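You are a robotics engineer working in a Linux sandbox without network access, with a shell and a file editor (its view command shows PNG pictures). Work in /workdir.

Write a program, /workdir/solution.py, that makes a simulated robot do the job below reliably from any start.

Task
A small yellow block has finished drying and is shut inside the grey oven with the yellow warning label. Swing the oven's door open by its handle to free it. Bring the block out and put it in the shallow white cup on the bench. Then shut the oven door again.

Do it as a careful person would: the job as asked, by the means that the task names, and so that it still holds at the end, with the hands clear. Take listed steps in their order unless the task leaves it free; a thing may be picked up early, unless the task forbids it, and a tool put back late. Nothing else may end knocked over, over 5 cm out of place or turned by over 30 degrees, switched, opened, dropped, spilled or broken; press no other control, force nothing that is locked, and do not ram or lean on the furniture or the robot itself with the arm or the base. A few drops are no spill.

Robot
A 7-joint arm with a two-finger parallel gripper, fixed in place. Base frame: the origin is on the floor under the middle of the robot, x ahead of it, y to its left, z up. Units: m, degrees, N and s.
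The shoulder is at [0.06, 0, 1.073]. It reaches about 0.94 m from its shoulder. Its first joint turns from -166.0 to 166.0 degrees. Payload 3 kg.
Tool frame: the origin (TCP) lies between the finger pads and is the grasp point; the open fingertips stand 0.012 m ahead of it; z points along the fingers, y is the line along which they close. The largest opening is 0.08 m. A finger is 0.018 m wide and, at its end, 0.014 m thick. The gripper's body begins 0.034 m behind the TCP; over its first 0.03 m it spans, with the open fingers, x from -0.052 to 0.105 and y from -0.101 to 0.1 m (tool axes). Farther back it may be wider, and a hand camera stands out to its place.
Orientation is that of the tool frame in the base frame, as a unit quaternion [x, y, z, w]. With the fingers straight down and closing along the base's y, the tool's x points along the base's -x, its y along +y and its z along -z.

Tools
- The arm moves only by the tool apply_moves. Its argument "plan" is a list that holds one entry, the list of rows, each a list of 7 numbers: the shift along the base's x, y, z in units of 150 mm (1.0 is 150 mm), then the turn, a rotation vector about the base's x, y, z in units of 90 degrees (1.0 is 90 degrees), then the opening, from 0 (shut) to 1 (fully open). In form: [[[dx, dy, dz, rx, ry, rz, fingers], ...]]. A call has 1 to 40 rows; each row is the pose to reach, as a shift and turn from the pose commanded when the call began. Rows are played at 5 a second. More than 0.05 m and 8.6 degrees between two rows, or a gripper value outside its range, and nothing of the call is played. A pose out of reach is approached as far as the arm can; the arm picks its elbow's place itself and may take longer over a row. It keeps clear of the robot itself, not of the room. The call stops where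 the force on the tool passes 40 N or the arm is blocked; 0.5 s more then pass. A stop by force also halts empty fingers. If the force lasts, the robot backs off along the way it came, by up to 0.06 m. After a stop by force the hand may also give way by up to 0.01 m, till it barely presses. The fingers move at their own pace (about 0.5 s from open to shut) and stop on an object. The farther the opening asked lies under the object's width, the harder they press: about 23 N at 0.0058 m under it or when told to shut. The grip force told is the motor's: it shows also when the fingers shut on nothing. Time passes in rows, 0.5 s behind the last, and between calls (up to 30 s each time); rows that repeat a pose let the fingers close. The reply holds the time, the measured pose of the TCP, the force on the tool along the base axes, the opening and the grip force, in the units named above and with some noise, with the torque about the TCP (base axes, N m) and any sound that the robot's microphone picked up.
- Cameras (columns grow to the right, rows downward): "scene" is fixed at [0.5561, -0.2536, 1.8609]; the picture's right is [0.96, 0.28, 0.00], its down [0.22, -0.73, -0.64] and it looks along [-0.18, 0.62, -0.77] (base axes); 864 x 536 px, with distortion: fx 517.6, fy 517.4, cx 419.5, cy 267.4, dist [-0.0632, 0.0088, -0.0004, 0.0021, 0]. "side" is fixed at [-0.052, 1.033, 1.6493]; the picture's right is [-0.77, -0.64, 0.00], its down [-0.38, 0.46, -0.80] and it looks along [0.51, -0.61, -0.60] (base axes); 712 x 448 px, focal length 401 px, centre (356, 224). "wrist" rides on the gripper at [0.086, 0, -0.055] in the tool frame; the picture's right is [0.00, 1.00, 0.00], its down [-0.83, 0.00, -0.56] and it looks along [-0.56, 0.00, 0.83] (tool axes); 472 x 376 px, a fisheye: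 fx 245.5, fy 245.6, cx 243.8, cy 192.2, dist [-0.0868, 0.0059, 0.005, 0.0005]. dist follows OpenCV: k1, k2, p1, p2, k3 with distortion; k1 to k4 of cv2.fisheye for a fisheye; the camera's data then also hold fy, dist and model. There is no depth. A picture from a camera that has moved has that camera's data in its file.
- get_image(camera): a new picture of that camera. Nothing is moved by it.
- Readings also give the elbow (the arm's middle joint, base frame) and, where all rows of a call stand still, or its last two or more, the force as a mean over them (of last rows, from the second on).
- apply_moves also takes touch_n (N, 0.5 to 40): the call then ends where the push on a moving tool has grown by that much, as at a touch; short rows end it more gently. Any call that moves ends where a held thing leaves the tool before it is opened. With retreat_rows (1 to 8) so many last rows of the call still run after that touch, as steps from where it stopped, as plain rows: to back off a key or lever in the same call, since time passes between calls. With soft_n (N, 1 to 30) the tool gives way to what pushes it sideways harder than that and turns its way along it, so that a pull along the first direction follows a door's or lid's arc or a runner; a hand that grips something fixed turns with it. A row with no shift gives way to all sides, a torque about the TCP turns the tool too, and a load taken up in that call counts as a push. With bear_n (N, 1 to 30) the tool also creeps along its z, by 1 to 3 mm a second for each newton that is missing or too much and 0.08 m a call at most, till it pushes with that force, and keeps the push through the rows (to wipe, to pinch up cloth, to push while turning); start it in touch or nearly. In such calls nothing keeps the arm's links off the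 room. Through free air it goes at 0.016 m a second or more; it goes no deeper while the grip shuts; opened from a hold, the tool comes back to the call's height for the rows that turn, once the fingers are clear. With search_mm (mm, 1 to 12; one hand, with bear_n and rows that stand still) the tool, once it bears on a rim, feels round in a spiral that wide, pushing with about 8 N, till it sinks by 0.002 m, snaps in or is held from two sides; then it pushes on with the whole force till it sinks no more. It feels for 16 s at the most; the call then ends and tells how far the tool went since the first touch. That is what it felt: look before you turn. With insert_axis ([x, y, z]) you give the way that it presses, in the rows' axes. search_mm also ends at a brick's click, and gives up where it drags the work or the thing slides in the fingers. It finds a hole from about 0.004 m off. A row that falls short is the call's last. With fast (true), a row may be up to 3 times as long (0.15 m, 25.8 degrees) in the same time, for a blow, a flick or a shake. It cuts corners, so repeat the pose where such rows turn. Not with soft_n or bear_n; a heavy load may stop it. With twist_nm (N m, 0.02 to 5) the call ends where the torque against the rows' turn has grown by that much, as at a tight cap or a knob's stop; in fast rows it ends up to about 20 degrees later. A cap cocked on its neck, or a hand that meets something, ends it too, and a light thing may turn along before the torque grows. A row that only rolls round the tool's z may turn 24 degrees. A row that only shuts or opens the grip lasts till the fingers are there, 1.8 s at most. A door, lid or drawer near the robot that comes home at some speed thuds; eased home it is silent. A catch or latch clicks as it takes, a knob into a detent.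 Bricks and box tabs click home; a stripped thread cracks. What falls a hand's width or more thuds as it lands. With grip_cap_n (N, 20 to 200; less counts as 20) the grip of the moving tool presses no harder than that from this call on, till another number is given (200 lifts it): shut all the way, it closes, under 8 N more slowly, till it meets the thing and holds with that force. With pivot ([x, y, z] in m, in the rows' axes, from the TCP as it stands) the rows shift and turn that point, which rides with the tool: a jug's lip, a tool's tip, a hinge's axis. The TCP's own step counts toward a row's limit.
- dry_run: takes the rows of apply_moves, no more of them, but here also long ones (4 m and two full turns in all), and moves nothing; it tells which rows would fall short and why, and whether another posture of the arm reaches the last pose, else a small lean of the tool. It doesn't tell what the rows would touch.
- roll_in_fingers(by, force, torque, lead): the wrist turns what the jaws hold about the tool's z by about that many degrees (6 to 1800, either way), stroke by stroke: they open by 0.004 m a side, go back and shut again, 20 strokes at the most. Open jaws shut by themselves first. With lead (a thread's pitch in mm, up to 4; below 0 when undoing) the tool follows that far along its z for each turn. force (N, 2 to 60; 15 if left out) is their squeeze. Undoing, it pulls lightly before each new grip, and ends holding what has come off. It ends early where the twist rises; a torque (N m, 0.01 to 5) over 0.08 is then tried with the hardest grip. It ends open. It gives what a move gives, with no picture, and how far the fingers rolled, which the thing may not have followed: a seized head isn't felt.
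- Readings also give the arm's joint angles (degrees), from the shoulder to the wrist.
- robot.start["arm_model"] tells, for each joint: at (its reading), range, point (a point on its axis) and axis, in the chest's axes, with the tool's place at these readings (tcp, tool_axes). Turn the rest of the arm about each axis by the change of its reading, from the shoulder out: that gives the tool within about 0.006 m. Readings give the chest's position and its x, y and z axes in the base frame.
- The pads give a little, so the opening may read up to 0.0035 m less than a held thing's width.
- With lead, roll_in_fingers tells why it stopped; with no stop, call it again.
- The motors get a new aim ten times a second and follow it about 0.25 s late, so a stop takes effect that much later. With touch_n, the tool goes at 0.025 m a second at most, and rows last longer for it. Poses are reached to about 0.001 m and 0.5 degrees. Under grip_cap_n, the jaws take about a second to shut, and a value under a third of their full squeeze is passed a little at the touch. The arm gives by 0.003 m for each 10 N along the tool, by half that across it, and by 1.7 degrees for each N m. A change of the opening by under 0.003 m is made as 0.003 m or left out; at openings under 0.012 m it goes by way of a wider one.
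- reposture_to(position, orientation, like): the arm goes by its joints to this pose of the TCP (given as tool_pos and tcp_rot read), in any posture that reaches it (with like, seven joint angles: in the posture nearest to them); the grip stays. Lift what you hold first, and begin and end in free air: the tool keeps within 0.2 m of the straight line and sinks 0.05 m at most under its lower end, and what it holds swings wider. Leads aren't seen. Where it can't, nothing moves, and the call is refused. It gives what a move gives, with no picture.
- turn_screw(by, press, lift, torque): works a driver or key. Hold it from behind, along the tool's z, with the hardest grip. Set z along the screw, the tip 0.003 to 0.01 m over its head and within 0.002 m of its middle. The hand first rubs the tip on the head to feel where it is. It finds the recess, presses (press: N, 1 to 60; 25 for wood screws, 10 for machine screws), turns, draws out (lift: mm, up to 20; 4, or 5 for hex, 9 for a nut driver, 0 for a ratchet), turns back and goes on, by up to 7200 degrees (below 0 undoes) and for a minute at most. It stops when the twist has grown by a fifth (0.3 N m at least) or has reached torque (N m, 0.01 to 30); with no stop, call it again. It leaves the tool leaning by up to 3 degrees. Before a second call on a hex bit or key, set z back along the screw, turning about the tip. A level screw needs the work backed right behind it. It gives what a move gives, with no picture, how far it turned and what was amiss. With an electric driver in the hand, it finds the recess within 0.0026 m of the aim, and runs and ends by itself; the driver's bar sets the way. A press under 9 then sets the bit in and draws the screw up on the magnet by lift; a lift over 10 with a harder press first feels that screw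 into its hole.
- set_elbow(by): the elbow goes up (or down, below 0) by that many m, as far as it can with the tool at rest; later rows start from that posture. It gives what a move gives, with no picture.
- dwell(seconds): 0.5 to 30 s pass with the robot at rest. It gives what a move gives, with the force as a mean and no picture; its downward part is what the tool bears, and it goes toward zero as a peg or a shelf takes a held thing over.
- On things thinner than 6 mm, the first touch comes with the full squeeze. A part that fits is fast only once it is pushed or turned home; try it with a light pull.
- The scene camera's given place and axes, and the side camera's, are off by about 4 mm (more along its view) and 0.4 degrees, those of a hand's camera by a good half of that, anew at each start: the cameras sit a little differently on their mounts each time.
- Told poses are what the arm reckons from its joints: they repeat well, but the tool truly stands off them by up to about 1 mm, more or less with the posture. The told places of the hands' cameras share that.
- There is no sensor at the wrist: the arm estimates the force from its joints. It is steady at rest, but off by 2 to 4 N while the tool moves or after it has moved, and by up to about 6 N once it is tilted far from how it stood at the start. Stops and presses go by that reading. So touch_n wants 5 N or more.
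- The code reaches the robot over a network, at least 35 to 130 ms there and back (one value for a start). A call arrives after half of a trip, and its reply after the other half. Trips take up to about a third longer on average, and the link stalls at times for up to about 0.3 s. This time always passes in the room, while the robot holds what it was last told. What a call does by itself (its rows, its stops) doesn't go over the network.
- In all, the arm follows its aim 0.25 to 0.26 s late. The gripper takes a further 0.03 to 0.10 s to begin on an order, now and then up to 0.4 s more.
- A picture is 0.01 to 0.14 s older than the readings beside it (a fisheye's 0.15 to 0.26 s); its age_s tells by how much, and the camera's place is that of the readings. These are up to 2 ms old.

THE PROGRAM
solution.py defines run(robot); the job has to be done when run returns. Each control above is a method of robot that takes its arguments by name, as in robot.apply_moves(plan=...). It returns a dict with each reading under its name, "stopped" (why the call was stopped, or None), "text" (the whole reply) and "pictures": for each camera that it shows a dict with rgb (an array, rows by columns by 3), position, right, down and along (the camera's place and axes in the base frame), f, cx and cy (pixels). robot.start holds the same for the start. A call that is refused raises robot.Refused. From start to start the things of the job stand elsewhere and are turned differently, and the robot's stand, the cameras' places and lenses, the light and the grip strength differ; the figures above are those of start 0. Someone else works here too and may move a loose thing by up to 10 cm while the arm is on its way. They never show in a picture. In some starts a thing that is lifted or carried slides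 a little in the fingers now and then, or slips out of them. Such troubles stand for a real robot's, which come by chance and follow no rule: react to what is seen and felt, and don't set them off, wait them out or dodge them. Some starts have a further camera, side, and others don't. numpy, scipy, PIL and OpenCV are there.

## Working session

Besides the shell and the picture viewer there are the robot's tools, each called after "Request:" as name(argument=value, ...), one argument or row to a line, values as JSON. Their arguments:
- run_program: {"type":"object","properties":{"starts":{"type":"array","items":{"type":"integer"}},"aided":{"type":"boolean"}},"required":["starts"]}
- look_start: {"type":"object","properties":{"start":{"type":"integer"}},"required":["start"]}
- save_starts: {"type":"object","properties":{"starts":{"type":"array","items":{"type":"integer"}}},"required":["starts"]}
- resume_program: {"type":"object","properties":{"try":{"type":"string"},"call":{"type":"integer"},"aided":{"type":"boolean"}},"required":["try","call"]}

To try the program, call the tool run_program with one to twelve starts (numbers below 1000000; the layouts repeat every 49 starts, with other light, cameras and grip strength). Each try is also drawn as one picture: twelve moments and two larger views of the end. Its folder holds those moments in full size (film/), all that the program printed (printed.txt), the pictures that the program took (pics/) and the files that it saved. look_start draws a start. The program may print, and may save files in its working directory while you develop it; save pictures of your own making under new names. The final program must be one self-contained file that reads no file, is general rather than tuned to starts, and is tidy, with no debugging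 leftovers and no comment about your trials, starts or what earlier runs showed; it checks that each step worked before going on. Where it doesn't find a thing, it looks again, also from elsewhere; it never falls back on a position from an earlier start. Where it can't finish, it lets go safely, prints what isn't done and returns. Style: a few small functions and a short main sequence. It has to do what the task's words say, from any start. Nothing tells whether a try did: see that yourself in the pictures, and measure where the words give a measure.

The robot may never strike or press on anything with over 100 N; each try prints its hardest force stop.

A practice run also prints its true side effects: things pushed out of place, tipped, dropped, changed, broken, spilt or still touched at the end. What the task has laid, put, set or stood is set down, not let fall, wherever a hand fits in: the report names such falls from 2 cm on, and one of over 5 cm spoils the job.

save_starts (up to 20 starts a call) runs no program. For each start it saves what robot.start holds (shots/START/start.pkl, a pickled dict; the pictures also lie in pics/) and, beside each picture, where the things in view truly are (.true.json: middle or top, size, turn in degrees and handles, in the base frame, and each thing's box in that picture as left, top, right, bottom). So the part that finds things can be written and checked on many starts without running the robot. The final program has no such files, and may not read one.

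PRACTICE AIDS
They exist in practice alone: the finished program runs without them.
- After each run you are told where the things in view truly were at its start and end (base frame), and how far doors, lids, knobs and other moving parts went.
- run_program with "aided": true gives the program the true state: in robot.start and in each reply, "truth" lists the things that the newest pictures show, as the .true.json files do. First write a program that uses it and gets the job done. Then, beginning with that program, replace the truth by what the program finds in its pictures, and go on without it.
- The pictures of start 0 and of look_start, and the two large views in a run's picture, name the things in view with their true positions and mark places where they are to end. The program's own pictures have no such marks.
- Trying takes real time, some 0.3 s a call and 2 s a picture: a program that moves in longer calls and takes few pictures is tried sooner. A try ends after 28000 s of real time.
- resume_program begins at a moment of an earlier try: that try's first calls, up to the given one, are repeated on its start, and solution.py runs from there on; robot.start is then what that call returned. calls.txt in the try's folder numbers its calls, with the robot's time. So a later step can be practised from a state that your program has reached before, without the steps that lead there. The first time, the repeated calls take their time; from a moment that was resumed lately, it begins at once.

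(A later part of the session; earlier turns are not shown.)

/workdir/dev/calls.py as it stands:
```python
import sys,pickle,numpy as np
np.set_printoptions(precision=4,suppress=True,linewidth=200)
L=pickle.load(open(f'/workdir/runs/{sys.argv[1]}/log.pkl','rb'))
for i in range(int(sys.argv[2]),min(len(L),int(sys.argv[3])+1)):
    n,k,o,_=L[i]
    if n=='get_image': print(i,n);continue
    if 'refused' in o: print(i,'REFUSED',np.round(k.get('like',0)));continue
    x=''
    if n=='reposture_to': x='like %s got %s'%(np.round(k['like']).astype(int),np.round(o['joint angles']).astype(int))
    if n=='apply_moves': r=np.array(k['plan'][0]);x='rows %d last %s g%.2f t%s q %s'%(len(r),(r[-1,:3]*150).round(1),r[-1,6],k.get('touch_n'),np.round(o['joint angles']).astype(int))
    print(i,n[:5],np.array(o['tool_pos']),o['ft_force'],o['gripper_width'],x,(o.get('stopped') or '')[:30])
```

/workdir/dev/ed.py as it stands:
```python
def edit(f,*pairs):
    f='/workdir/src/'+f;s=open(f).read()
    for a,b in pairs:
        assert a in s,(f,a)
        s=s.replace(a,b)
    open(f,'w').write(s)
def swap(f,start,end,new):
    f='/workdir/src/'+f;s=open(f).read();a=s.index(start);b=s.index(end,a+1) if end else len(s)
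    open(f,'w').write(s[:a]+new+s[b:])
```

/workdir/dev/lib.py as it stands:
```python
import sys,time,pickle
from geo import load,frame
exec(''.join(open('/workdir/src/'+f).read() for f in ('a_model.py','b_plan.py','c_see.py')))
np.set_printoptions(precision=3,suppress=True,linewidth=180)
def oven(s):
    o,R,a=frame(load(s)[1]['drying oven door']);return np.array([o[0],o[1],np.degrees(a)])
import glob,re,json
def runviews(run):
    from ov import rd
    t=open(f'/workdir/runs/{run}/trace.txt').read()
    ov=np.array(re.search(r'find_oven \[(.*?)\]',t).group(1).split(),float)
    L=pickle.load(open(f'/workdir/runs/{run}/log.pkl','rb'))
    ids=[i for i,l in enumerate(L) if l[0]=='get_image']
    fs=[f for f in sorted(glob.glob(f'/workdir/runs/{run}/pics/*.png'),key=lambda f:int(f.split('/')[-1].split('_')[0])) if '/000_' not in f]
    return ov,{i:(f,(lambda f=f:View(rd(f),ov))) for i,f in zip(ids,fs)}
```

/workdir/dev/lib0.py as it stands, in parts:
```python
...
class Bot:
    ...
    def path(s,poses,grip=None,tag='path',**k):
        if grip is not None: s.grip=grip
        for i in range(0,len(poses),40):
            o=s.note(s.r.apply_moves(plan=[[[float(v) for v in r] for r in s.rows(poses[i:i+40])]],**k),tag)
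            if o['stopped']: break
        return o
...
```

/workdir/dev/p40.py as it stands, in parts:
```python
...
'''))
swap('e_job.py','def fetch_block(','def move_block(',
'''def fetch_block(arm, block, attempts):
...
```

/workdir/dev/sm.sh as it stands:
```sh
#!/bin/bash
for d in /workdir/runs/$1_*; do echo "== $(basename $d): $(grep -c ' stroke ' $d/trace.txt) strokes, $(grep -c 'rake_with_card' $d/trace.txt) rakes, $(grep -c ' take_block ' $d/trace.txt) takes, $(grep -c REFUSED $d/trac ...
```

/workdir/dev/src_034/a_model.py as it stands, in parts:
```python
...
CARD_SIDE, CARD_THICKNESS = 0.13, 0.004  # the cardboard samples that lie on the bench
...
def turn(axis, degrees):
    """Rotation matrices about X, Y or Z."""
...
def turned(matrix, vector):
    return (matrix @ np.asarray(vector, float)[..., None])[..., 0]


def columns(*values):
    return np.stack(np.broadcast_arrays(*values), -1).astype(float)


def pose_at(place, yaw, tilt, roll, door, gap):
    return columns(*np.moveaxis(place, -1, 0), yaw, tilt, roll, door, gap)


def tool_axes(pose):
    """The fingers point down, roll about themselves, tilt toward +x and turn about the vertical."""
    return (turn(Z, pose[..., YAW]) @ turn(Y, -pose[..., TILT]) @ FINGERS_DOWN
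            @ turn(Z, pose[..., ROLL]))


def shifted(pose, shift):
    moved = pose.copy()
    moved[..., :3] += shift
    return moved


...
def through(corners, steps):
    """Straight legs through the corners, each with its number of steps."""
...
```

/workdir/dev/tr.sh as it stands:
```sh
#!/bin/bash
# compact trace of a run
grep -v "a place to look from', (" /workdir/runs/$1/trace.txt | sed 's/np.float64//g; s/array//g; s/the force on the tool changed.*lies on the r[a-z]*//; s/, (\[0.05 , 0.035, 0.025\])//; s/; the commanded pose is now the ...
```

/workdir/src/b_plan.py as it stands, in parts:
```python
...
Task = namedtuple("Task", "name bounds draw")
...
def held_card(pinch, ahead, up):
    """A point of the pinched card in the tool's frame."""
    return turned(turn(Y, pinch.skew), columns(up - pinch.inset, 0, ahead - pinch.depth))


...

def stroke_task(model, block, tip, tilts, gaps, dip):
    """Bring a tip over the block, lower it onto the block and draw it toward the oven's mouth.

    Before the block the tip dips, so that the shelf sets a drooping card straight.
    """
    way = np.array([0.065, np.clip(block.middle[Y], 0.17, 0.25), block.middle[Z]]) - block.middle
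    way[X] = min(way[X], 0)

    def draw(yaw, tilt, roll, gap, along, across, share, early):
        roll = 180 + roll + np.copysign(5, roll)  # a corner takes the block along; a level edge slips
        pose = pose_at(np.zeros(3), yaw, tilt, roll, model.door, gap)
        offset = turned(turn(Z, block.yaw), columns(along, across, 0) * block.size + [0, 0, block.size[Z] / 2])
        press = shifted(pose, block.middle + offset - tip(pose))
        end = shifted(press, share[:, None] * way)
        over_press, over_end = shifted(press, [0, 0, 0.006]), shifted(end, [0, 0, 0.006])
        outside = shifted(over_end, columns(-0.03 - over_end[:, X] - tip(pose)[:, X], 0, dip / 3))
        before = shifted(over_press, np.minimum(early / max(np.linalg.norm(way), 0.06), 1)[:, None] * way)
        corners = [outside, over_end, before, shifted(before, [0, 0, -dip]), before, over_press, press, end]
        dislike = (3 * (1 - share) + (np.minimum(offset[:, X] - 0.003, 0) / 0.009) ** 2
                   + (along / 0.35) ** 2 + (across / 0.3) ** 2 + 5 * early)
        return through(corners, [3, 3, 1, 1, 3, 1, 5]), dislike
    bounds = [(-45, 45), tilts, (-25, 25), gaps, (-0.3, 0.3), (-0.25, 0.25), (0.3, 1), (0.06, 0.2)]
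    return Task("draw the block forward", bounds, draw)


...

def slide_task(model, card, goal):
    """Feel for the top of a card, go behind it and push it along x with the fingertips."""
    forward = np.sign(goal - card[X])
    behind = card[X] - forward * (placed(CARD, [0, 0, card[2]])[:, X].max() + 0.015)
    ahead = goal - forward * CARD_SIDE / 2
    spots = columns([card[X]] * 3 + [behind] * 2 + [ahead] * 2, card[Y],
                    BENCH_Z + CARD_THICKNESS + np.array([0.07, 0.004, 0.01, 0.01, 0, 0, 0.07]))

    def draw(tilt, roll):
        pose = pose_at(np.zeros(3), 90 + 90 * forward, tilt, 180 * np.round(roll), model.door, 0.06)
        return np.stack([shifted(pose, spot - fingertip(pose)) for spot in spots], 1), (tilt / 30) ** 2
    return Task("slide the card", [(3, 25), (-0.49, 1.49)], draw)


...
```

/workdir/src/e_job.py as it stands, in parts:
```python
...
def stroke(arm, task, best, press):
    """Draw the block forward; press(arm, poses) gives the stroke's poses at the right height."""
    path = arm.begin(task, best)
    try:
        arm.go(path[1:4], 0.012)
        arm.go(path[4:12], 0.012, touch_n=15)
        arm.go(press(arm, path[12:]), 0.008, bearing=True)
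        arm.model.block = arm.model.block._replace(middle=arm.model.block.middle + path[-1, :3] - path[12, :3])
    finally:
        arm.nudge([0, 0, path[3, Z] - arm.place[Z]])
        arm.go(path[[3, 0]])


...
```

View /workdir/runs/035_start264/film.png

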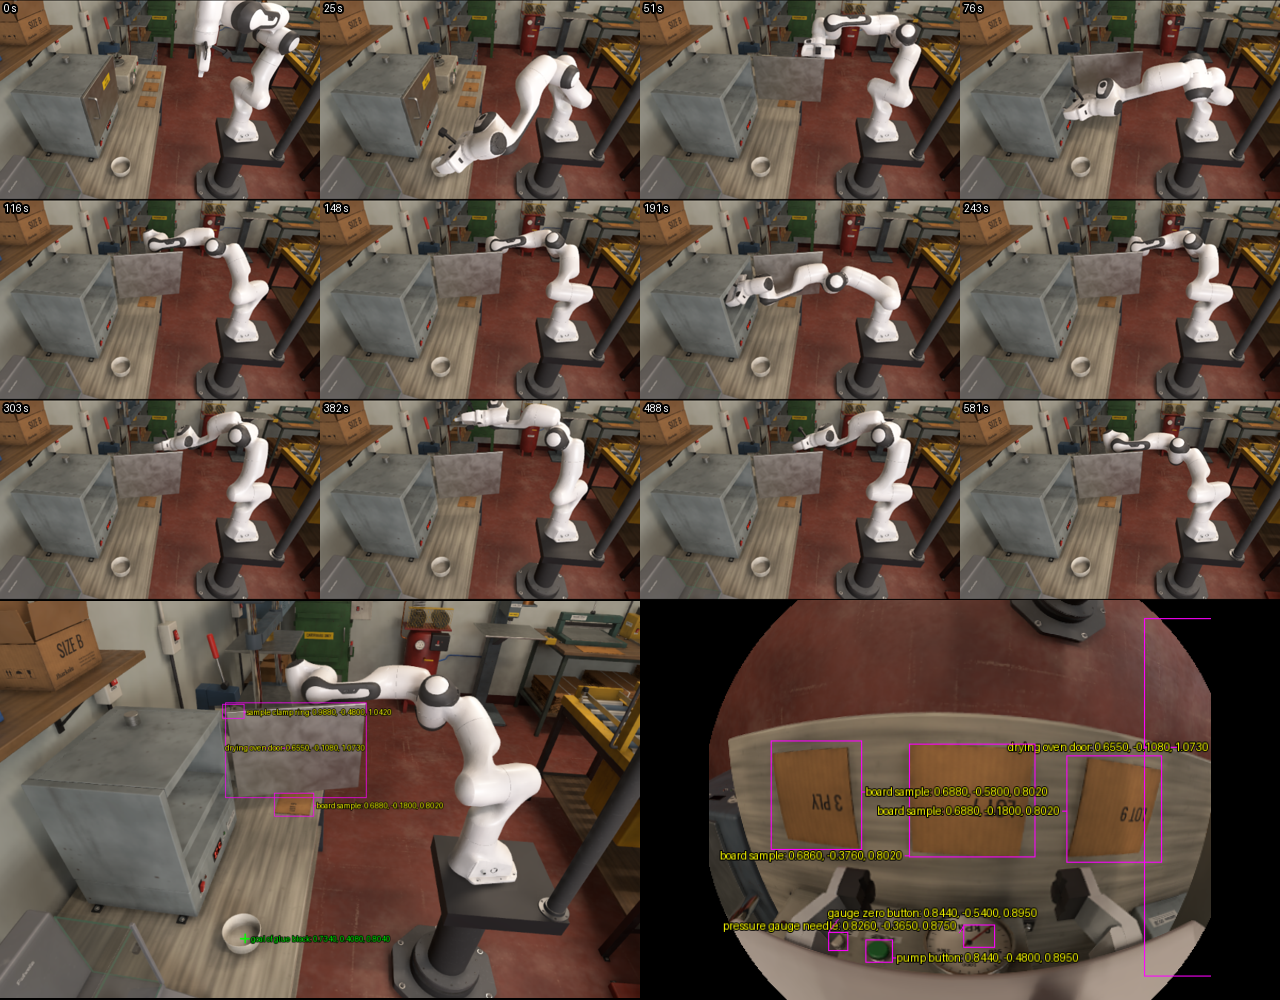

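```bash
cd /workdir; python dev/calls.py 035_start264 64 102 | cut -c1-200; ls runs/035_start264/film; for r in 246 250 256 257 270 274 277 282; do echo == $r; dev/tr.sh 035_start$r 120 | grep -E "spot_block|spot_card|draw the block forward', \(|take the card" | head -12; done
```

```text
64 get_image
65 apply [ 0.5879 -0.3827  0.9952] [0.8, -1.3, 0.1] 0.03 rows 3 last [0. 0. 0.] g0.38 tNone q [-83  49  68  88 -46  85  -2] 
66 repos [ 0.5367 -0.3868  0.9364] [0.7, 0.5, 0.1] 0.03 like [-93  52  64  93 -25  78  11] got [-93  53  65  93 -26  78  11] 
67 repos [ 0.4939 -0.4022  0.9035] [-0.6, 0.7, 0.6] 0.03 like [-103   56   60   99   -4   71   24] got [-104   56   61   99   -5   71   24] 
68 repos [ 0.4784 -0.3786  0.8743] [-0.7, 0.0, 1.5] 0.03 like [-107   57   56  108   17   65   40] got [-108   58   57  108   16   64   41] 
69 repos [ 0.4566 -0.3702  0.8412] [-0.4, 0.2, 2.0] 0.03 like [-112   59   51  116   39   59   57] got [-113   60   52  116   38   58   57] 
70 repos [ 0.4782 -0.3576  0.8313] [-0.3, 1.2, 2.3] 0.03 like [-113   62   52  122   64   51   73] got [-113   62   52  122   63   51   74] 
71 repos [ 0.4811 -0.3331  0.8022] [1.0, 0.0, 2.4] 0.03 like [-114   65   52  129   89   44   90] got [-114   65   52  129   89   44   90] 
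72 apply [ 0.5418 -0.327   0.8021] [-0.1, 1.4, 2.8] 0.03 rows 4 last [60.3  6.7 -0.2] g0.38 t12 q [-106   69   54  122   94   41   88] 
73 apply [ 0.5419 -0.327   0.8021] [-0.2, 1.4, 2.8] 0.0032 rows 3 last [0. 0. 0.] g0.00 tNone q [-106   69   54  122   94   41   88] 
74 apply [ 0.5408 -0.3261  0.8618] [0.9, 1.2, 3.1] 0.0032 rows 6 last [-0.5  0.6 59.9] g0.00 tNone q [-111   63   60  127   98   39   89] 
75 repos [ 0.5668 -0.4425  0.9352] [-1.0, 2.1, 1.7] 0.0032 like [-103   51   57  111   74   41   69] got [-104   52   58  111   73   40   69] 
76 repos [ 0.5959 -0.5192  1.0776] [-1.4, 0.9, 2.3] 0.0032 like [-95  40  53  94  51  44  48] got [-96  41  54  94  49  43  49] 
77 repos [ 0.6135 -0.5376  1.2767] [0.9, -0.1, 1.1] 0.0032 like [-87  28  49  78  27  46  28] got [-87  29  50  77  27  46  28] 
78 repos [ 0.6902 -0.333   1.3487] [0.7, 0.6, 1.4] 0.0032 like [-76   7  50  92   1  35  22] got [-72   7  46  92   2  34  21] 
79 repos [ 0.7016 -0.0969  1.395 ] [1.9, 1.9, 1.7] 0.0032 like [-64 -14  51 106 -25  23  16] got [-63 -14  50 106 -27  23  16] 
80 repos [0.6425 0.1251 1.3724] [1.4, 0.4, 2.4] 0.0032 like [-53 -36  52 121 -52  12   9] got [-53 -35  52 121 -52  12   9] 
81 repos [0.6711 0.0985 1.2845] [2.0, 1.5, 1.9] 0.0032 like [-48 -21  51 121 -80  17 -15] got [-46 -20  49 121 -82  17 -14] 
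82 repos [0.696  0.0928 1.1879] [1.6, 0.1, 2.5] 0.0032 like [ -43   -5   50  121 -108   22  -39] got [ -41   -5   48  120 -108   22  -39] 
83 repos [0.7107 0.1134 1.0863] [0.3, 0.8, 1.6] 0.0032 like [ -37   10   49  120 -136   27  -63] got [ -37   10   48  120 -137   26  -62] 
84 apply [0.8057 0.1111 1.0767] [-0.7, 1.3, 3.6] 0.0032 rows 9 last [ 95.2  -1.3 -10.2] g0.00 tNone q [ -30   28   43  102 -135   29  -77] 
85 apply [0.9894 0.1085 1.0761] [0.6, 1.0, 1.0] 0.0032 rows 24 last [184.   -3.4  -0.6] g0.00 t15 q [  -9   73   43   35 -103   22 -133] 
86 apply [0.8063 0.1126 1.0588] [1.5, 0.5, 2.5] 0.0032 rows 27 last [-183.5    3.6  -17.3] g0.00 tNone q [ -26   29   40  102 -136   29  -74] 
87 apply [0.8061 0.1128 1.076 ] [1.6, 0.1, 0.9] 0.0032 rows 2 last [ 0.   0.  17.3] g0.00 tNone q [ -27   28   40  101 -133   28  -76] 
88 apply [0.7101 0.1135 1.0859] [1.7, 0.9, 0.6] 0.0032 rows 6 last [-95.9   1.   10.8] g0.00 tNone q [ -31    9   42  120 -136   26  -62] 
89 repos [0.6667 0.0375 1.212 ] [1.3, 1.4, -0.3] 0.0032 like [ -39  -11   35  121 -116    3  -32] got [ -37  -11   33  121 -116    3  -32] 
90 repos [0.5911 0.0312 1.3713] [0.6, 1.7, 1.4] 0.0032 like [-47 -31  28 122 -95 -20  -3] got [-46 -30  27 122 -96 -19  -3] 
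91 repos [ 0.6642 -0.0891  1.4505] [1.9, 2.0, 1.6] 0.0032 like [-56 -17  33 111 -64  -9   2] got [-55 -17  32 111 -64  -8   2] 
92 repos [ 0.6856 -0.2597  1.472 ] [1.8, 1.5, 1.1] 0.0032 like [-64  -3  37  99 -34   2   8] got [-60  -3  32  99 -38   3  11] 
93 repos [ 0.6647 -0.428   1.4346] [1.5, 1.5, 2.4] 0.0032 like [-73  10  41  88  -3  14  14] got [-69  10  37  88  -1  13  12] 
94 repos [ 0.6195 -0.5598  1.377 ] [1.1, 1.8, 3.0] 0.0032 like [-81  24  45  76  27  25  19] got [-80  24  43  76  30  25  18] 
95 repos [ 0.5964 -0.5609  1.0949] [0.2, 0.6, 1.2] 0.0032 like [-91  37  50  93  51  29  43] got [-90  36  48  93  53  30  42] 
96 repos [ 0.5621 -0.4591  0.9178] [-0.3, 0.5, 1.5] 0.0032 like [-101   50   55  110   74   34   66] got [-100   50   55  110   75   35   66] 
97 repos [ 0.5413 -0.3253  0.8616] [-0.1, 1.7, 2.2] 0.0032 like [-111   63   60  127   98   39   89] got [-109   61   59  127   98   41   90] 
98 apply [ 0.5414 -0.3265  0.8027] [0.4, 2.8, 2.8] 0.0032 rows 10 last [  0.1  -1.1 -59.1] g0.00 tNone q [-104   67   52  121   86   44   96] 
99 apply [ 0.5614 -0.3275  0.8028] [-0.6, 2.6, 2.7] 0.0032 rows 10 last [20.  -0.3  0. ] g0.00 t6 q [-102   68   52  118   87   43   96] 
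100 apply [ 0.5613 -0.3274  0.8025] [-0.6, 2.6, 2.8] 0.0304 rows 3 last [0. 0. 0.] g0.38 tNone q [-102   68   52  118   87   43   96] 
101 apply [ 0.5026 -0.3404  0.8031] [1.2, 1.1, 2.4] 0.0304 rows 7 last [-58.5 -13.1   0.1] g0.38 tNone q [-108   64   50  124   82   47   98] 
102 apply [ 0.5028 -0.3403  0.803 ] [1.2, 1.3, 2.5] 0.08 rows 3 last [0. 0. 0.] g1.00 tNone q [-108   64   50  124   82   47   98] 
00_0s.png
01_25s.png
02_51s.png
03_76s.png
04_116s.png
05_148s.png
06_191s.png
07_243s.png
08_303s.png
09_382s.png
10_488s.png
11_581s.png
== 246
38 spot_block (([0.192, 0.066, 1.032]), 96) 0.1s
42 spot_block (([0.193, 0.064, 1.032]), 96) 0.1s
49 spot_card [-0.174 -0.322  0.167] 0.1s
49 plan ('draw the block forward', ((1.7), [-30.368, 81.624, 9.39, 0.004, 0.024, -0.048, 1.0, 0.078], [-15, 21, 43, 113,
49 plan ('draw the block forward', ((1.5), [-27.706, 76.593, 8.776, 0.004, 0.034, -0.053, 1.0, 0.06], [-18, 19, 45, 114,
49 plan ('draw the block forward', ((1.4), [-28.278, 73.168, 8.741, 0.004, 0.026, -0.05, 1.0, 0.06], [-17, 18, 44, 114, 
62 spot_card [-0.255 -0.323  0.14 ] 0.1s
62 plan ('take the card', ((0.5), [0.322], [-108, 66, 50, 116, 93, 45, -86])) 0.8s
103 spot_card [-0.241 -0.32   0.865] 0.1s
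119 spot_card [-0.172 -0.323 -0.252] 0.1s
124 spot_block (([0.068, 0.163, 1.032]), 99) 0.1s
147 spot_block (([-0.124,  0.282,  0.812]), 124) 0.1s
== 250
41 spot_block (([0.252, 0.141, 1.032]), 143) 0.1s
45 spot_block (([0.252, 0.142, 1.032]), 143) 0.1s
50 spot_card [-0.171 -0.322  0.175] 0.1s
50 plan ('draw the block forward', ((8.6), [-7.167, 74.016, -18.656, 0.004, 0.182, 0.153, 0.895, 0.085], [-95, -48, 106,
50 plan ('draw the block forward', ((4.9), [-7.05, 71.963, -16.169, 0.004, 0.107, 0.111, 1.0, 0.083], [-5, 9, 22, 119, -
63 spot_card [-0.254 -0.322 -0.21 ] 0.1s
63 plan ('take the card', ((0.8), [1.0], [-56, 41, 0, 132, 132, 85, -84])) 0.8s
108 spot_card [-0.223 -0.313 -0.283] 0.1s
124 spot_card [-0.171 -0.31  -0.301] 0.1s
131 spot_block (([0.088, 0.168, 1.032]), 146) 0.1s
156 spot_block (([-0.122,  0.207,  0.812]), 137) 0.1s
179 spot_block (([-0.215,  0.503,  0.817]), 0) 0.0s
== 256
39 spot_block (([0.137, 0.362, 1.032]), 92) 0.1s
43 spot_block (([0.138, 0.361, 1.032]), 90) 0.1s
50 spot_card [-0.175 -0.322  0.311] 0.1s
50 plan ('draw the block forward', ((1.3), [3.231, 80.798, -0.668, 0.004, -0.005, -0.04, 1.0, 0.06], [-4, 15, 26, 113, -
50 plan ('draw the block forward', ((1.2), [1.829, 75.511, -0.181, 0.004, -0.005, -0.042, 1.0, 0.06], [-9, 15, 31, 113, 
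50 plan ('draw the block forward', ((1.1), [0.461, 72.502, 0.179, 0.004, -0.004, -0.047, 1.0, 0.06], [-6, 14, 28, 114, -
63 spot_card [-0.251 -0.322 -0.11 ] 0.1s
63 plan ('take the card', ((0.7), [0.082], [-106, 63, 49, 123, 101, 48, -93])) 0.8s
105 spot_card [-0.246 -0.321 -0.145] 0.1s
121 spot_card [-0.172 -0.323  0.205] 0.1s
127 spot_block (([0.068, 0.255, 1.032]), 95) 0.1s
150 spot_block (([-0.115,  0.251,  0.812]), 103) 0.1s
== 257
40 spot_block (([0.259, 0.274, 1.032]), 165) 0.1s
44 spot_block (([0.262, 0.277, 1.032]), 174) 0.1s
50 spot_card [-0.169 -0.319 -0.066] 0.1s
50 plan ('draw the block forward', ((3.9), [-2.396, 80.814, 15.855, 0.004, 0.03, 0.068, 1.0, 0.104], [-11, 3, 31, 127, -
50 plan ('draw the block forward', ((2.9), [0.055, 76.16, -14.88, 0.004, -0.019, 0.028, 1.0, 0.102], [-19, 3, 38, 127, -
50 plan ('draw the block forward', ((2.3), [-0.276, 72.707, -13.97, 0.004, -0.03, 0.026, 1.0, 0.096], [-18, 1, 36, 127, 
63 spot_card [-0.257 -0.319 -0.172] 0.1s
63 plan ('take the card', ((0.7), [0.41], [-49, 45, -16, 125, 122, 94, -74])) 0.8s
110 spot_card [-0.239 -0.314  4.225] 0.1s
126 spot_card [-0.172 -0.32  -0.018] 0.1s
133 spot_block (([0.072, 0.244, 1.032]), 171) 0.1s
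154 spot_block None 0.1s
== 270
41 spot_block (([0.249, 0.343, 1.032]), 9) 0.1s
47 spot_block (([0.249, 0.342, 1.032]), 15) 0.1s
56 spot_card [-0.173 -0.322  0.07 ] 0.1s
56 plan ('draw the block forward', ((12.5), [25.652, 69.126, 25.0, 0.004, -0.3, -0.073, 0.927, 0.11], [-60, 35, 71, 131,
69 spot_card [-0.255 -0.322 -0.207] 0.1s
69 plan ('take the card', ((0.5), [0.094], [-103, 60, 42, 113, 104, 52, -87])) 0.7s
114 spot_card [-0.233 -0.318  2.152] 0.1s
130 spot_card [-0.175 -0.324 -0.479] 0.1s
135 spot_block (([0.082, 0.255, 1.032]), 14) 0.1s
159 spot_block (([-0.122,  0.218,  0.812]), 27) 0.1s
182 spot_block (([-0.066,  0.396,  0.817]), 0) 0.0s
== 274
41 spot_block (([0.195, 0.077, 1.032]), 72) 0.1s
47 spot_block (([0.209, 0.079, 1.032]), 74) 0.1s
52 spot_card [-0.174 -0.32  -0.071] 0.1s
52 plan ('draw the block forward', ((1.6), [-25.416, 81.214, 13.985, 0.004, 0.037, -0.029, 1.0, 0.083], [74, -19, -103, 
52 plan ('draw the block forward', ((1.5), [-24.94, 76.431, 13.538, 0.004, 0.038, -0.03, 1.0, 0.073], [73, -17, -102, 12
52 plan ('draw the block forward', ((1.4), [-22.415, 72.918, 12.964, 0.004, 0.024, -0.033, 1.0, 0.06], [69, -14, -100, 1
70 spot_card [-0.255 -0.319 -0.144] 0.1s
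70 plan ('take the card', ((0.5), [0.95], [-134, 55, 24, 105, 99, 66, -72])) 0.8s
115 spot_card [-0.245 -0.317  2.597] 0.1s
131 spot_card [-0.176 -0.324 -0.269] 0.1s
138 spot_block (([0.066, 0.163, 1.032]), 78) 0.1s
162 spot_block (([-0.142,  0.366,  0.812]), 118) 0.1s
== 277
39 spot_block (([0.259, 0.325, 1.032]), 51) 0.1s
43 spot_block (([0.265, 0.325, 1.032]), 36) 0.1s
49 spot_card [-0.17  -0.319  0.208] 0.1s
49 plan ('draw the block forward', ((8.4), [29.299, 81.679, -11.284, 0.004, -0.29, -0.074, 0.854, 0.12], [87, 13, -78, 1
49 plan ('draw the block forward', ((5.5), [24.97, 76.593, -5.78, 0.004, -0.134, -0.038, 0.91, 0.108], [98, 44, -92, 132
49 plan ('draw the block forward', ((3.9), [20.469, 72.785, -12.736, 0.004, -0.041, -0.028, 1.0, 0.103], [101, 38, -92, 
62 spot_card [-0.256 -0.322 -0.422] 0.1s
62 plan ('take the card', ((0.7), [1.0], [-49, 44, -15, 128, 127, 93, -76])) 0.8s
104 spot_card [-0.235 -0.317  1.624] 0.1s
120 spot_card [-0.17  -0.321 -0.257] 0.1s
127 spot_block (([0.086, 0.26 , 1.032]), 22) 0.1s
150 spot_block (([-0.137,  0.322,  0.812]), 45) 0.1s
== 282
40 spot_block (([0.239, 0.25 , 1.032]), 167) 0.1s
45 spot_block (([0.237, 0.25 , 1.032]), 165) 0.1s
52 spot_card [-0.168 -0.322  0.501] 0.1s
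52 plan ('draw the block forward', ((5.6), [-7.787, 81.261, 13.662, 0.004, 0.153, 0.116, 0.985, 0.069], [-58, 42, 83, 12
52 plan ('draw the block forward', ((3.3), [-4.686, 76.208, 10.619, 0.004, 0.061, 0.059, 1.0, 0.069], [-60, 36, 82, 123,
52 plan ('draw the block forward', ((2.3), [-1.382, 72.769, 13.669, 0.004, -0.011, 0.014, 1.0, 0.069], [-56, 22, 73, 121
65 spot_card [-0.256 -0.32  -0.543] 0.1s
65 plan ('take the card', ((0.5), [0.953], [-103, 60, 43, 114, 102, 52, -86])) 0.8s
106 spot_card [-0.237 -0.318  4.171] 0.1s
122 spot_card [-0.171 -0.322 -0.272] 0.1s
128 spot_block (([0.065, 0.247, 1.032]), 163) 0.1s
153 spot_block (([-0.14 ,  0.342,  0.812]), 4) 0.1s
```

```bash
cd /workdir; cat dev/c24.py; python dev/c24.py 035 | head -50; cat dev/c16.py
```

```text
import pickle,sys,glob
# how long things are held, per carry
for run in sorted(glob.glob('/workdir/runs/02[0-9]_*')+glob.glob('/workdir/runs/03[0-9]_*')):
    if len(sys.argv)>1 and not any(a in run for a in sys.argv[1:]): continue
    try: L=pickle.load(open(run+'/log.pkl','rb'))
    except Exception: continue
    out=[];t0=None
    for i,(n,k,o,_) in enumerate(L):
        if 'gripper_width' not in o: continue
        w=o['gripper_width'];g=k['plan'][0][-1][6] if n=='apply_moves' else None
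        if t0 is None and g==0 and (0.002<w<0.005 or w>0.02): t0=o['time'];kind='card' if w<0.01 else 'block'
        elif t0 is not None:
            if 'left the tool' in str(o.get('stopped')): out.append(f'{kind} LOST@{o["time"]-t0:.0f}');t0=None
            elif g: out.append(f'{kind} {o["time"]-t0:.0f}');t0=None
    print(run.split('/')[-1],out)
035_start244 ['block 19', 'block 18']
035_start246 ['card 61', 'block 19', 'block 20']
035_start250 ['card 73', 'block 19', 'block 22']
035_start256 ['card 62', 'block 20', 'block 19']
035_start257 ['card 66', 'block LOST@3', 'block 19']
035_start258 ['block 20', 'block 21']
035_start264 ['card 64']
035_start269 ['block 19', 'block 20']
035_start270 ['card 77', 'block 21', 'block 19']
035_start274 ['card 66', 'block 22', 'block 20']
035_start277 ['card 61', 'block 19', 'block 19']
035_start282 ['card 64', 'block 20', 'block 18']
from lib import *
B=pickle.load(open('blocks.pkl','rb'))
part=int(sys.argv[1])
for s in (29,1,11,12,37,32,5,19,25)[part::2]:
    s0=s if s in B else s+49
    d=load(s)[0];m=Model(np.array([.06,0,1.073]));m.oven=oven(s);m.bench_boxes,m.door_boxes=BENCH,DOOR;m.door=100.
    b=Block(np.array(B[s0][0]),B[s0][1],np.array(BLOCK_SIZES[0]),SHELF_Z);m.block=b;q=np.array(d['joint angles'])
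    print(s,b.middle[:2])
    for p in PINCHES:
        m.balls=cover(card_outline(p))
        c=plan(m,rake_task(m,b,p),q,rounds=24,tries=2)
        print('   ',p[0],c and (round(c.cost,1),c.numbers,c.joints.round()),flush=True)
```

View /workdir/runs/035_start264/film/06_191s.png

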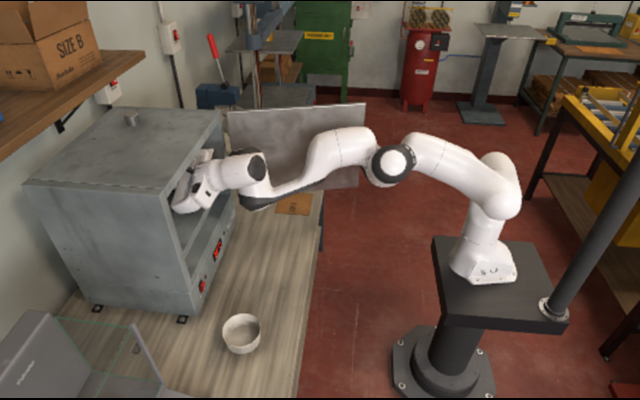

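```bash
cd /workdir/dev; cat > p41.py <<'E'
from ed import *
swap('b_plan.py','def stroke_task(','def slide_task(',
'''def stroke_task(model, block, tip, tilts, gaps, droop):
    """Bring a tip over the block, lower it onto the block and draw it toward the oven's mouth.

    A tip that may droop first dips, so that the shelf sets it right, and passes high over the block.
    """
    way = np.array([0.065, np.clip(block.middle[Y], 0.17, 0.25), block.middle[Z]]) - block.middle
    way[X] = min(way[X], 0)
    dip = block.size[Z] + 0.007 if droop else 0

    def draw(yaw, tilt, roll, gap, along, across, share, early, lift, pitch):
        roll = 180 + roll + np.copysign(5, roll)  # a corner takes the block along; a level edge slips
        pose, pitched = (pose_at(np.zeros(3), yaw, t, roll, model.door, gap) for t in (tilt, tilt + pitch * lift))
        offset = turned(turn(Z, block.yaw), columns(along, across, 0) * block.size + [0, 0, block.size[Z] / 2])
        press = shifted(pose, block.middle + offset - tip(pose))
        high = shifted(pitched, block.middle + offset - tip(pitched) + columns(0, 0, 0.006 + lift))
        end = shifted(press, share[:, None] * way)
        over_press, over_end = shifted(press, [0, 0, 0.006]), shifted(end, [0, 0, 0.006])
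        outside = shifted(over_end, columns(-0.03 - over_end[:, X] - tip(pose)[:, X], 0, dip / 3))
        before = np.minimum(early / max(np.linalg.norm(way), 0.06), 1)[:, None] * way
        corners = [outside, over_end, shifted(over_press, before), shifted(over_press, before - [0, 0, dip]),
                   shifted(high, before), high, over_press, press, end]
        dislike = (3 * (1 - share) + (np.minimum(offset[:, X] - 0.003, 0) / 0.009) ** 2
                   + (along / 0.35) ** 2 + (across / 0.3) ** 2 + 5 * early + ((droop - lift) / 0.01) ** 2)
        return through(corners, [3, 3, 1, 2, 3, 1, 1, 5]), dislike
    bounds = [(-45, 45), tilts, (-25, 25), gaps, (-0.3, 0.3), (-0.25, 0.25), (0.3, 1), (0.06, 0.2),
              (0, droop), (0, 800)]
    return Task("draw the block forward", bounds, draw)


def rake_task(model, block, pinch):
    """A stroke with the far, lower corner of a card."""
    def tip(pose):
        return turned(tool_axes(pose), held_card(pinch, CARD_SIDE, 0))
    return stroke_task(model, block, tip, (55, 86 - pinch.skew), (CARD_THICKNESS,) * 2, 0.02)


''')
edit('e_job.py',('path[4:12], 0.012','path[4:15], 0.012'),('press(arm, path[12:])','press(arm, path[15:])'),('path[-1, :3] - path[12, :3]','path[-1, :3] - path[15, :3]'))
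E
PYTHONPATH=. python p41.py; cat lib.py | head -20; export OMP_NUM_THREADS=1; (python c16.py 0 > o0.txt &  python c16.py 1 > o1.txt; wait); cat o0.txt o1.txt | sed 's/np.float64//g; s/array//g' | cut -c1-200
```

```text
import sys,time,pickle
from geo import load,frame
exec(''.join(open('/workdir/src/'+f).read() for f in ('a_model.py','b_plan.py','c_see.py')))
np.set_printoptions(precision=3,suppress=True,linewidth=180)
def oven(s):
    o,R,a=frame(load(s)[1]['drying oven door']);return np.array([o[0],o[1],np.degrees(a)])
import glob,re,json
def runviews(run):
    from ov import rd
    t=open(f'/workdir/runs/{run}/trace.txt').read()
    ov=np.array(re.search(r'find_oven \[(.*?)\]',t).group(1).split(),float)
    L=pickle.load(open(f'/workdir/runs/{run}/log.pkl','rb'))
    ids=[i for i,l in enumerate(L) if l[0]=='get_image']
    fs=[f for f in sorted(glob.glob(f'/workdir/runs/{run}/pics/*.png'),key=lambda f:int(f.split('/')[-1].split('_')[0])) if '/000_' not in f]
    return ov,{i:(f,(lambda f=f:View(rd(f),ov))) for i,f in zip(ids,fs)}
29 [0.202 0.078]
    0.022 ((1.8), ([-32.023,  81.271,  10.995,   0.004,   0.037,  -0.028,   1.   ,   0.089,   0.019, 348.777]), ([  -4.,    8.,  -26.,  123., -113.,   50.,  -27.]))
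    0.013 ((1.6), ([-30.134,  75.983,  12.139,   0.004,   0.028,  -0.032,   1.   ,   0.074,   0.02 , 347.703]), ([ -30.,    6.,   -0.,  124., -111.,   47.,  -30.]))
    0.005 ((1.6), ([-27.155,  72.353,  12.854,   0.004,   0.034,  -0.032,   1.   ,   0.064,   0.019, 343.678]), ([ -54.,    4.,   22.,  126., -111.,   42.,  -32.]))
11 [0.145 0.361]
    0.022 ((1.7), ([  4.572,  82.   ,  -6.491,   0.004,   0.017,   0.028,   1.   ,   0.06 ,   0.019, 213.523]), ([  14.,   13.,    7.,  114., -149.,   33.,  -38.]))
    0.013 ((1.5), ([  3.881,  77.   ,   9.192,   0.004,   0.008,   0.031,   1.   ,   0.06 ,   0.019, 206.908]), ([  10.,   12.,   11.,  114., -143.,   28.,  -18.]))
    0.005 ((1.4), ([  1.897,  74.   ,   9.901,   0.004,   0.004,   0.039,   1.   ,   0.06 ,   0.02 , 201.457]), ([  14.,   12.,    8.,  115., -135.,   27.,  -23.]))
37 [0.231 0.244]
    0.022 ((3.9), ([ -9.509,  81.082,  13.286,   0.004,  -0.071,  -0.06 ,   1.   ,   0.072,   0.019, 344.223]), ([ -42.,   18.,   62.,  121., -138.,   46.,  -26.]))
    0.013 ((2.7), ([ -7.697,  75.805,  13.401,   0.004,   0.008,  -0.006,   1.   ,   0.068,   0.019, 351.013]), ([ -40.,   15.,   57.,  120., -134.,   38.,  -28.]))
    0.005 ((2.3), ([ 20.958,  72.566, -10.3  ,   0.004,   0.028,  -0.005,   1.   ,   0.068,   0.019, 341.907]), ([ 58.,  12., -52., 120., 141.,  27.,  25.]))
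5 [0.247 0.14 ]
    0.022 ((10.5), ([-10.01 ,  77.398,  24.02 ,   0.004,  -0.223,  -0.25 ,   0.876,   0.075,   0.019, 355.08 ]), ([ -96.,  -53.,  104.,  126.,   14.,  -26., -108.]))
    0.013 ((7.4), ([ -8.971,  76.75 , -10.272,   0.004,  -0.195,  -0.144,   1.   ,   0.089,   0.018, 289.836]), ([  10.,   10.,    9.,  118., -128.,   35.,  -56.]))
    0.005 ((4.0), ([ -8.292,  71.714,  11.277,   0.004,  -0.056,  -0.032,   1.   ,   0.068,   0.019, 345.866]), ([  87.,   47.,  -75.,  129.,   12.,  -23., -124.]))
25 [0.246 0.335]
    0.022 None
    0.013 None
    0.005 ((8.6), ([ 22.14 ,  72.787,  -6.108,   0.004,  -0.273,  -0.151,   0.864,   0.072,   0.018, 342.385]), ([ 87.,  53., -90., 126., 143.,  52.,  65.]))
1 [0.189 0.061]
    0.022 ((1.9), ([-33.102,  81.588,   6.005,   0.004,  -0.025,   0.049,   1.   ,   0.078,   0.019, 347.694]), ([ 80.,  36., -68., 110., -83.,  34., -38.]))
    0.013 ((1.7), ([-29.984,  76.536,   6.466,   0.004,  -0.011,   0.046,   1.   ,   0.061,   0.02 , 347.931]), ([  26.,   15.,   -3.,  113., -102.,   52.,  -41.]))
    0.005 ((1.6), ([-30.364,  72.789,   6.647,   0.004,  -0.033,   0.051,   1.   ,   0.06 ,   0.02 , 347.679]), ([ 18.,  15.,   6., 113., -99.,  52., -44.]))
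12 [0.255 0.274]
    0.022 ((3.7), ([ 27.56 ,  81.124, -10.755,   0.004,  -0.003,  -0.025,   1.   ,   0.113,   0.018, 341.203]), ([ 64.,   5., -53., 127., 149.,  36.,  11.]))
    0.013 ((2.9), ([ -0.706,  76.027,  14.414,   0.004,   0.022,  -0.034,   1.   ,   0.094,   0.018, 331.736]), ([ -15.,    3.,   35.,  126., -139.,   31.,  -14.]))
    0.005 ((2.5), ([ -1.687,  72.294, -13.169,   0.004,   0.032,  -0.013,   1.   ,   0.089,   0.019, 345.333]), ([ -13.,    2.,   32.,  127., -133.,   27.,  -56.]))
32 [0.264 0.322]
    0.022 ((7.8), ([ 30.093,  81.217, -10.542,   0.004,  -0.221,  -0.103,   0.811,   0.122,   0.019, 328.371]), ([ 87.,  15., -79., 128., 145.,  43.,  23.]))
    0.013 ((5.2), ([ 27.514,  76.503,  -7.286,   0.004,  -0.131,  -0.056,   0.994,   0.111,   0.018, 343.06 ]), ([ 70.,   4., -60., 127., 144.,  31.,  19.]))
    0.005 ((3.9), ([ 24.645,  72.759,  -7.939,   0.004,  -0.031,  -0.027,   1.   ,   0.104,   0.019, 341.883]), ([ 99.,  36., -92., 131., 142.,  42.,  50.]))
19 [0.254 0.158]
    0.022 None
    0.013 ((8.3), ([ -9.028,  76.79 ,   6.865,   0.004,  -0.243,  -0.106,   0.916,   0.075,   0.018, 308.348]), ([ -24.,   10.,   39.,  121., -136.,   35.,  -28.]))
    0.005 ((4.9), ([ -7.974,  71.463, -17.407,   0.004,  -0.107,  -0.067,   1.   ,   0.086,   0.018, 311.275]), ([ -17.,    7.,   28.,  120., -131.,   26.,  -65.]))
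```

```bash
cd /workdir/dev; cat > p42.py <<'E'
from ed import *
edit('b_plan.py',
('along, across, share, early, lift, pitch):','along, across, share, early, lift):'),
('''        pose, pitched = (pose_at(np.zeros(3), yaw, t, roll, model.door, gap) for t in (tilt, tilt + pitch * lift))
''','''        pose = pose_at(np.zeros(3), yaw, tilt, roll, model.door, gap)
        pitched = pose_at(np.zeros(3), yaw, tilt + np.degrees(lift / 0.17), roll, model.door, gap)
'''),
('''(-0.3, 0.3), (-0.25, 0.25), (0.3, 1), (0.06, 0.2),
              (0, droop), (0, 800)]''','''(-0.38, 0.38), (-0.3, 0.3), (0.3, 1), (0.06, 0.2), (0, droop)]'''))
E
PYTHONPATH=. python p42.py; export OMP_NUM_THREADS=1; (python c16.py 0 > o0.txt &  python c16.py 1 > o1.txt; wait); cat o0.txt o1.txt | sed 's/np.float64//g; s/array//g' | cut -c1-110
```

```text
29 [0.202 0.078]
    0.022 ((1.8), ([-30.774,  81.266,  11.879,   0.004,   0.02 ,  -0.049,   1.   ,   0.086,   0.02 ]), ([   7.
    0.013 ((1.6), ([-27.235,  76.231,  11.802,   0.004,   0.022,  -0.036,   1.   ,   0.07 ,   0.02 ]), ([ -43.
    0.005 ((1.6), ([-29.422,  72.375,  13.78 ,   0.004,   0.024,  -0.037,   1.   ,   0.068,   0.019]), ([ -29.
11 [0.145 0.361]
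    0.022 ((1.8), ([ 4.682, 82.   , -4.355,  0.004,  0.014,  0.026,  1.   ,  0.06 ,  0.019]), ([  -2.,   14., 
    0.013 ((1.6), ([ 2.247, 77.   , -2.609,  0.004,  0.014,  0.034,  1.   ,  0.06 ,  0.019]), ([  -4.,   13., 
    0.005 ((1.5), ([ 0.242, 74.   ,  3.568,  0.004,  0.011,  0.042,  1.   ,  0.06 ,  0.019]), ([  -1.,   13., 
37 [0.231 0.244]
    0.022 ((3.9), ([-10.15 ,  80.813,  13.628,   0.004,  -0.071,  -0.069,   1.   ,   0.07 ,   0.02 ]), ([ -48.
    0.013 ((2.7), ([-7.906, 76.128, 12.514,  0.004,  0.006, -0.014,  1.   ,  0.067,  0.019]), ([ -37.,   14., 
    0.005 ((2.3), ([-5.534, 72.632, 11.078,  0.004,  0.021,  0.004,  1.   ,  0.063,  0.019]), ([ -33.,   11., 
5 [0.247 0.14 ]
    0.022 ((12.0), ([-10.493,  82.   ,  13.435,   0.004,  -0.34 ,  -0.218,   0.853,   0.074,   0.017]), ([  -6
    0.013 ((5.9), ([-9.747, 75.448, 10.962,  0.004, -0.113, -0.108,  0.928,  0.071,  0.019]), ([  87.,   56., 
    0.005 ((4.3), ([-11.317,  71.817, -16.633,   0.004,  -0.079,  -0.077,   0.999,   0.086,   0.018]), ([  38.
25 [0.246 0.335]
    0.022 None
    0.013 None
    0.005 ((8.5), ([ 20.559,  72.339, -10.15 ,   0.004,  -0.263,  -0.125,   0.804,   0.071,   0.018]), ([ 88.,
1 [0.189 0.061]
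    0.022 ((1.8), ([-30.887,  81.613,   7.655,   0.004,  -0.03 ,   0.045,   1.   ,   0.073,   0.02 ]), ([  43.
    0.013 ((1.7), ([-29.379,  76.559,   7.391,   0.004,  -0.039,   0.051,   1.   ,   0.06 ,   0.02 ]), ([  29.
    0.005 ((1.6), ([-30.248,  72.949,   6.059,   0.004,  -0.014,   0.052,   1.   ,   0.06 ,   0.019]), ([ 30.,
12 [0.255 0.274]
    0.022 ((3.7), ([ 27.307,  81.088, -11.856,   0.004,  -0.011,  -0.022,   1.   ,   0.112,   0.019]), ([ 61.,
    0.013 ((3.0), ([26.084, 76.495, -8.734,  0.004,  0.012, -0.014,  1.   ,  0.104,  0.019]), ([ 66.,   4., -5
    0.005 ((2.5), ([ -1.438,  72.335, -14.119,   0.004,   0.04 ,  -0.017,   0.998,   0.092,   0.019]), ([ -11.
32 [0.264 0.322]
    0.022 ((7.8), ([ 30.294,  81.277, -11.222,   0.004,  -0.23 ,  -0.088,   0.835,   0.122,   0.019]), ([ 72.,
    0.013 ((5.2), ([28.027, 76.585, -5.984,  0.004, -0.112, -0.044,  0.985,  0.112,  0.018]), ([ 78.,   6., -6
    0.005 ((3.9), ([24.201, 72.844, -8.168,  0.004, -0.035, -0.026,  1.   ,  0.105,  0.018]), ([100.,  37., -9
19 [0.254 0.158]
    0.022 ((13.1), ([-11.69 ,  82.   ,  13.75 ,   0.004,  -0.38 ,  -0.15 ,   0.842,   0.076,   0.018]), ([ -28
    0.013 ((8.4), ([-9.174, 76.764,  7.003,  0.004, -0.244, -0.108,  0.947,  0.075,  0.018]), ([ -24.,   10., 
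    0.005 ((4.9), ([ -8.413,  71.707, -16.604,   0.004,  -0.123,  -0.031,   1.   ,   0.087,   0.018]), ([ -12.
```

```bash
cd /workdir; cat src/*.py dev/spy2.py > solution.py; python -c "import ast;ast.parse(open('solution.py').read())"
```

```text
(no output)
```

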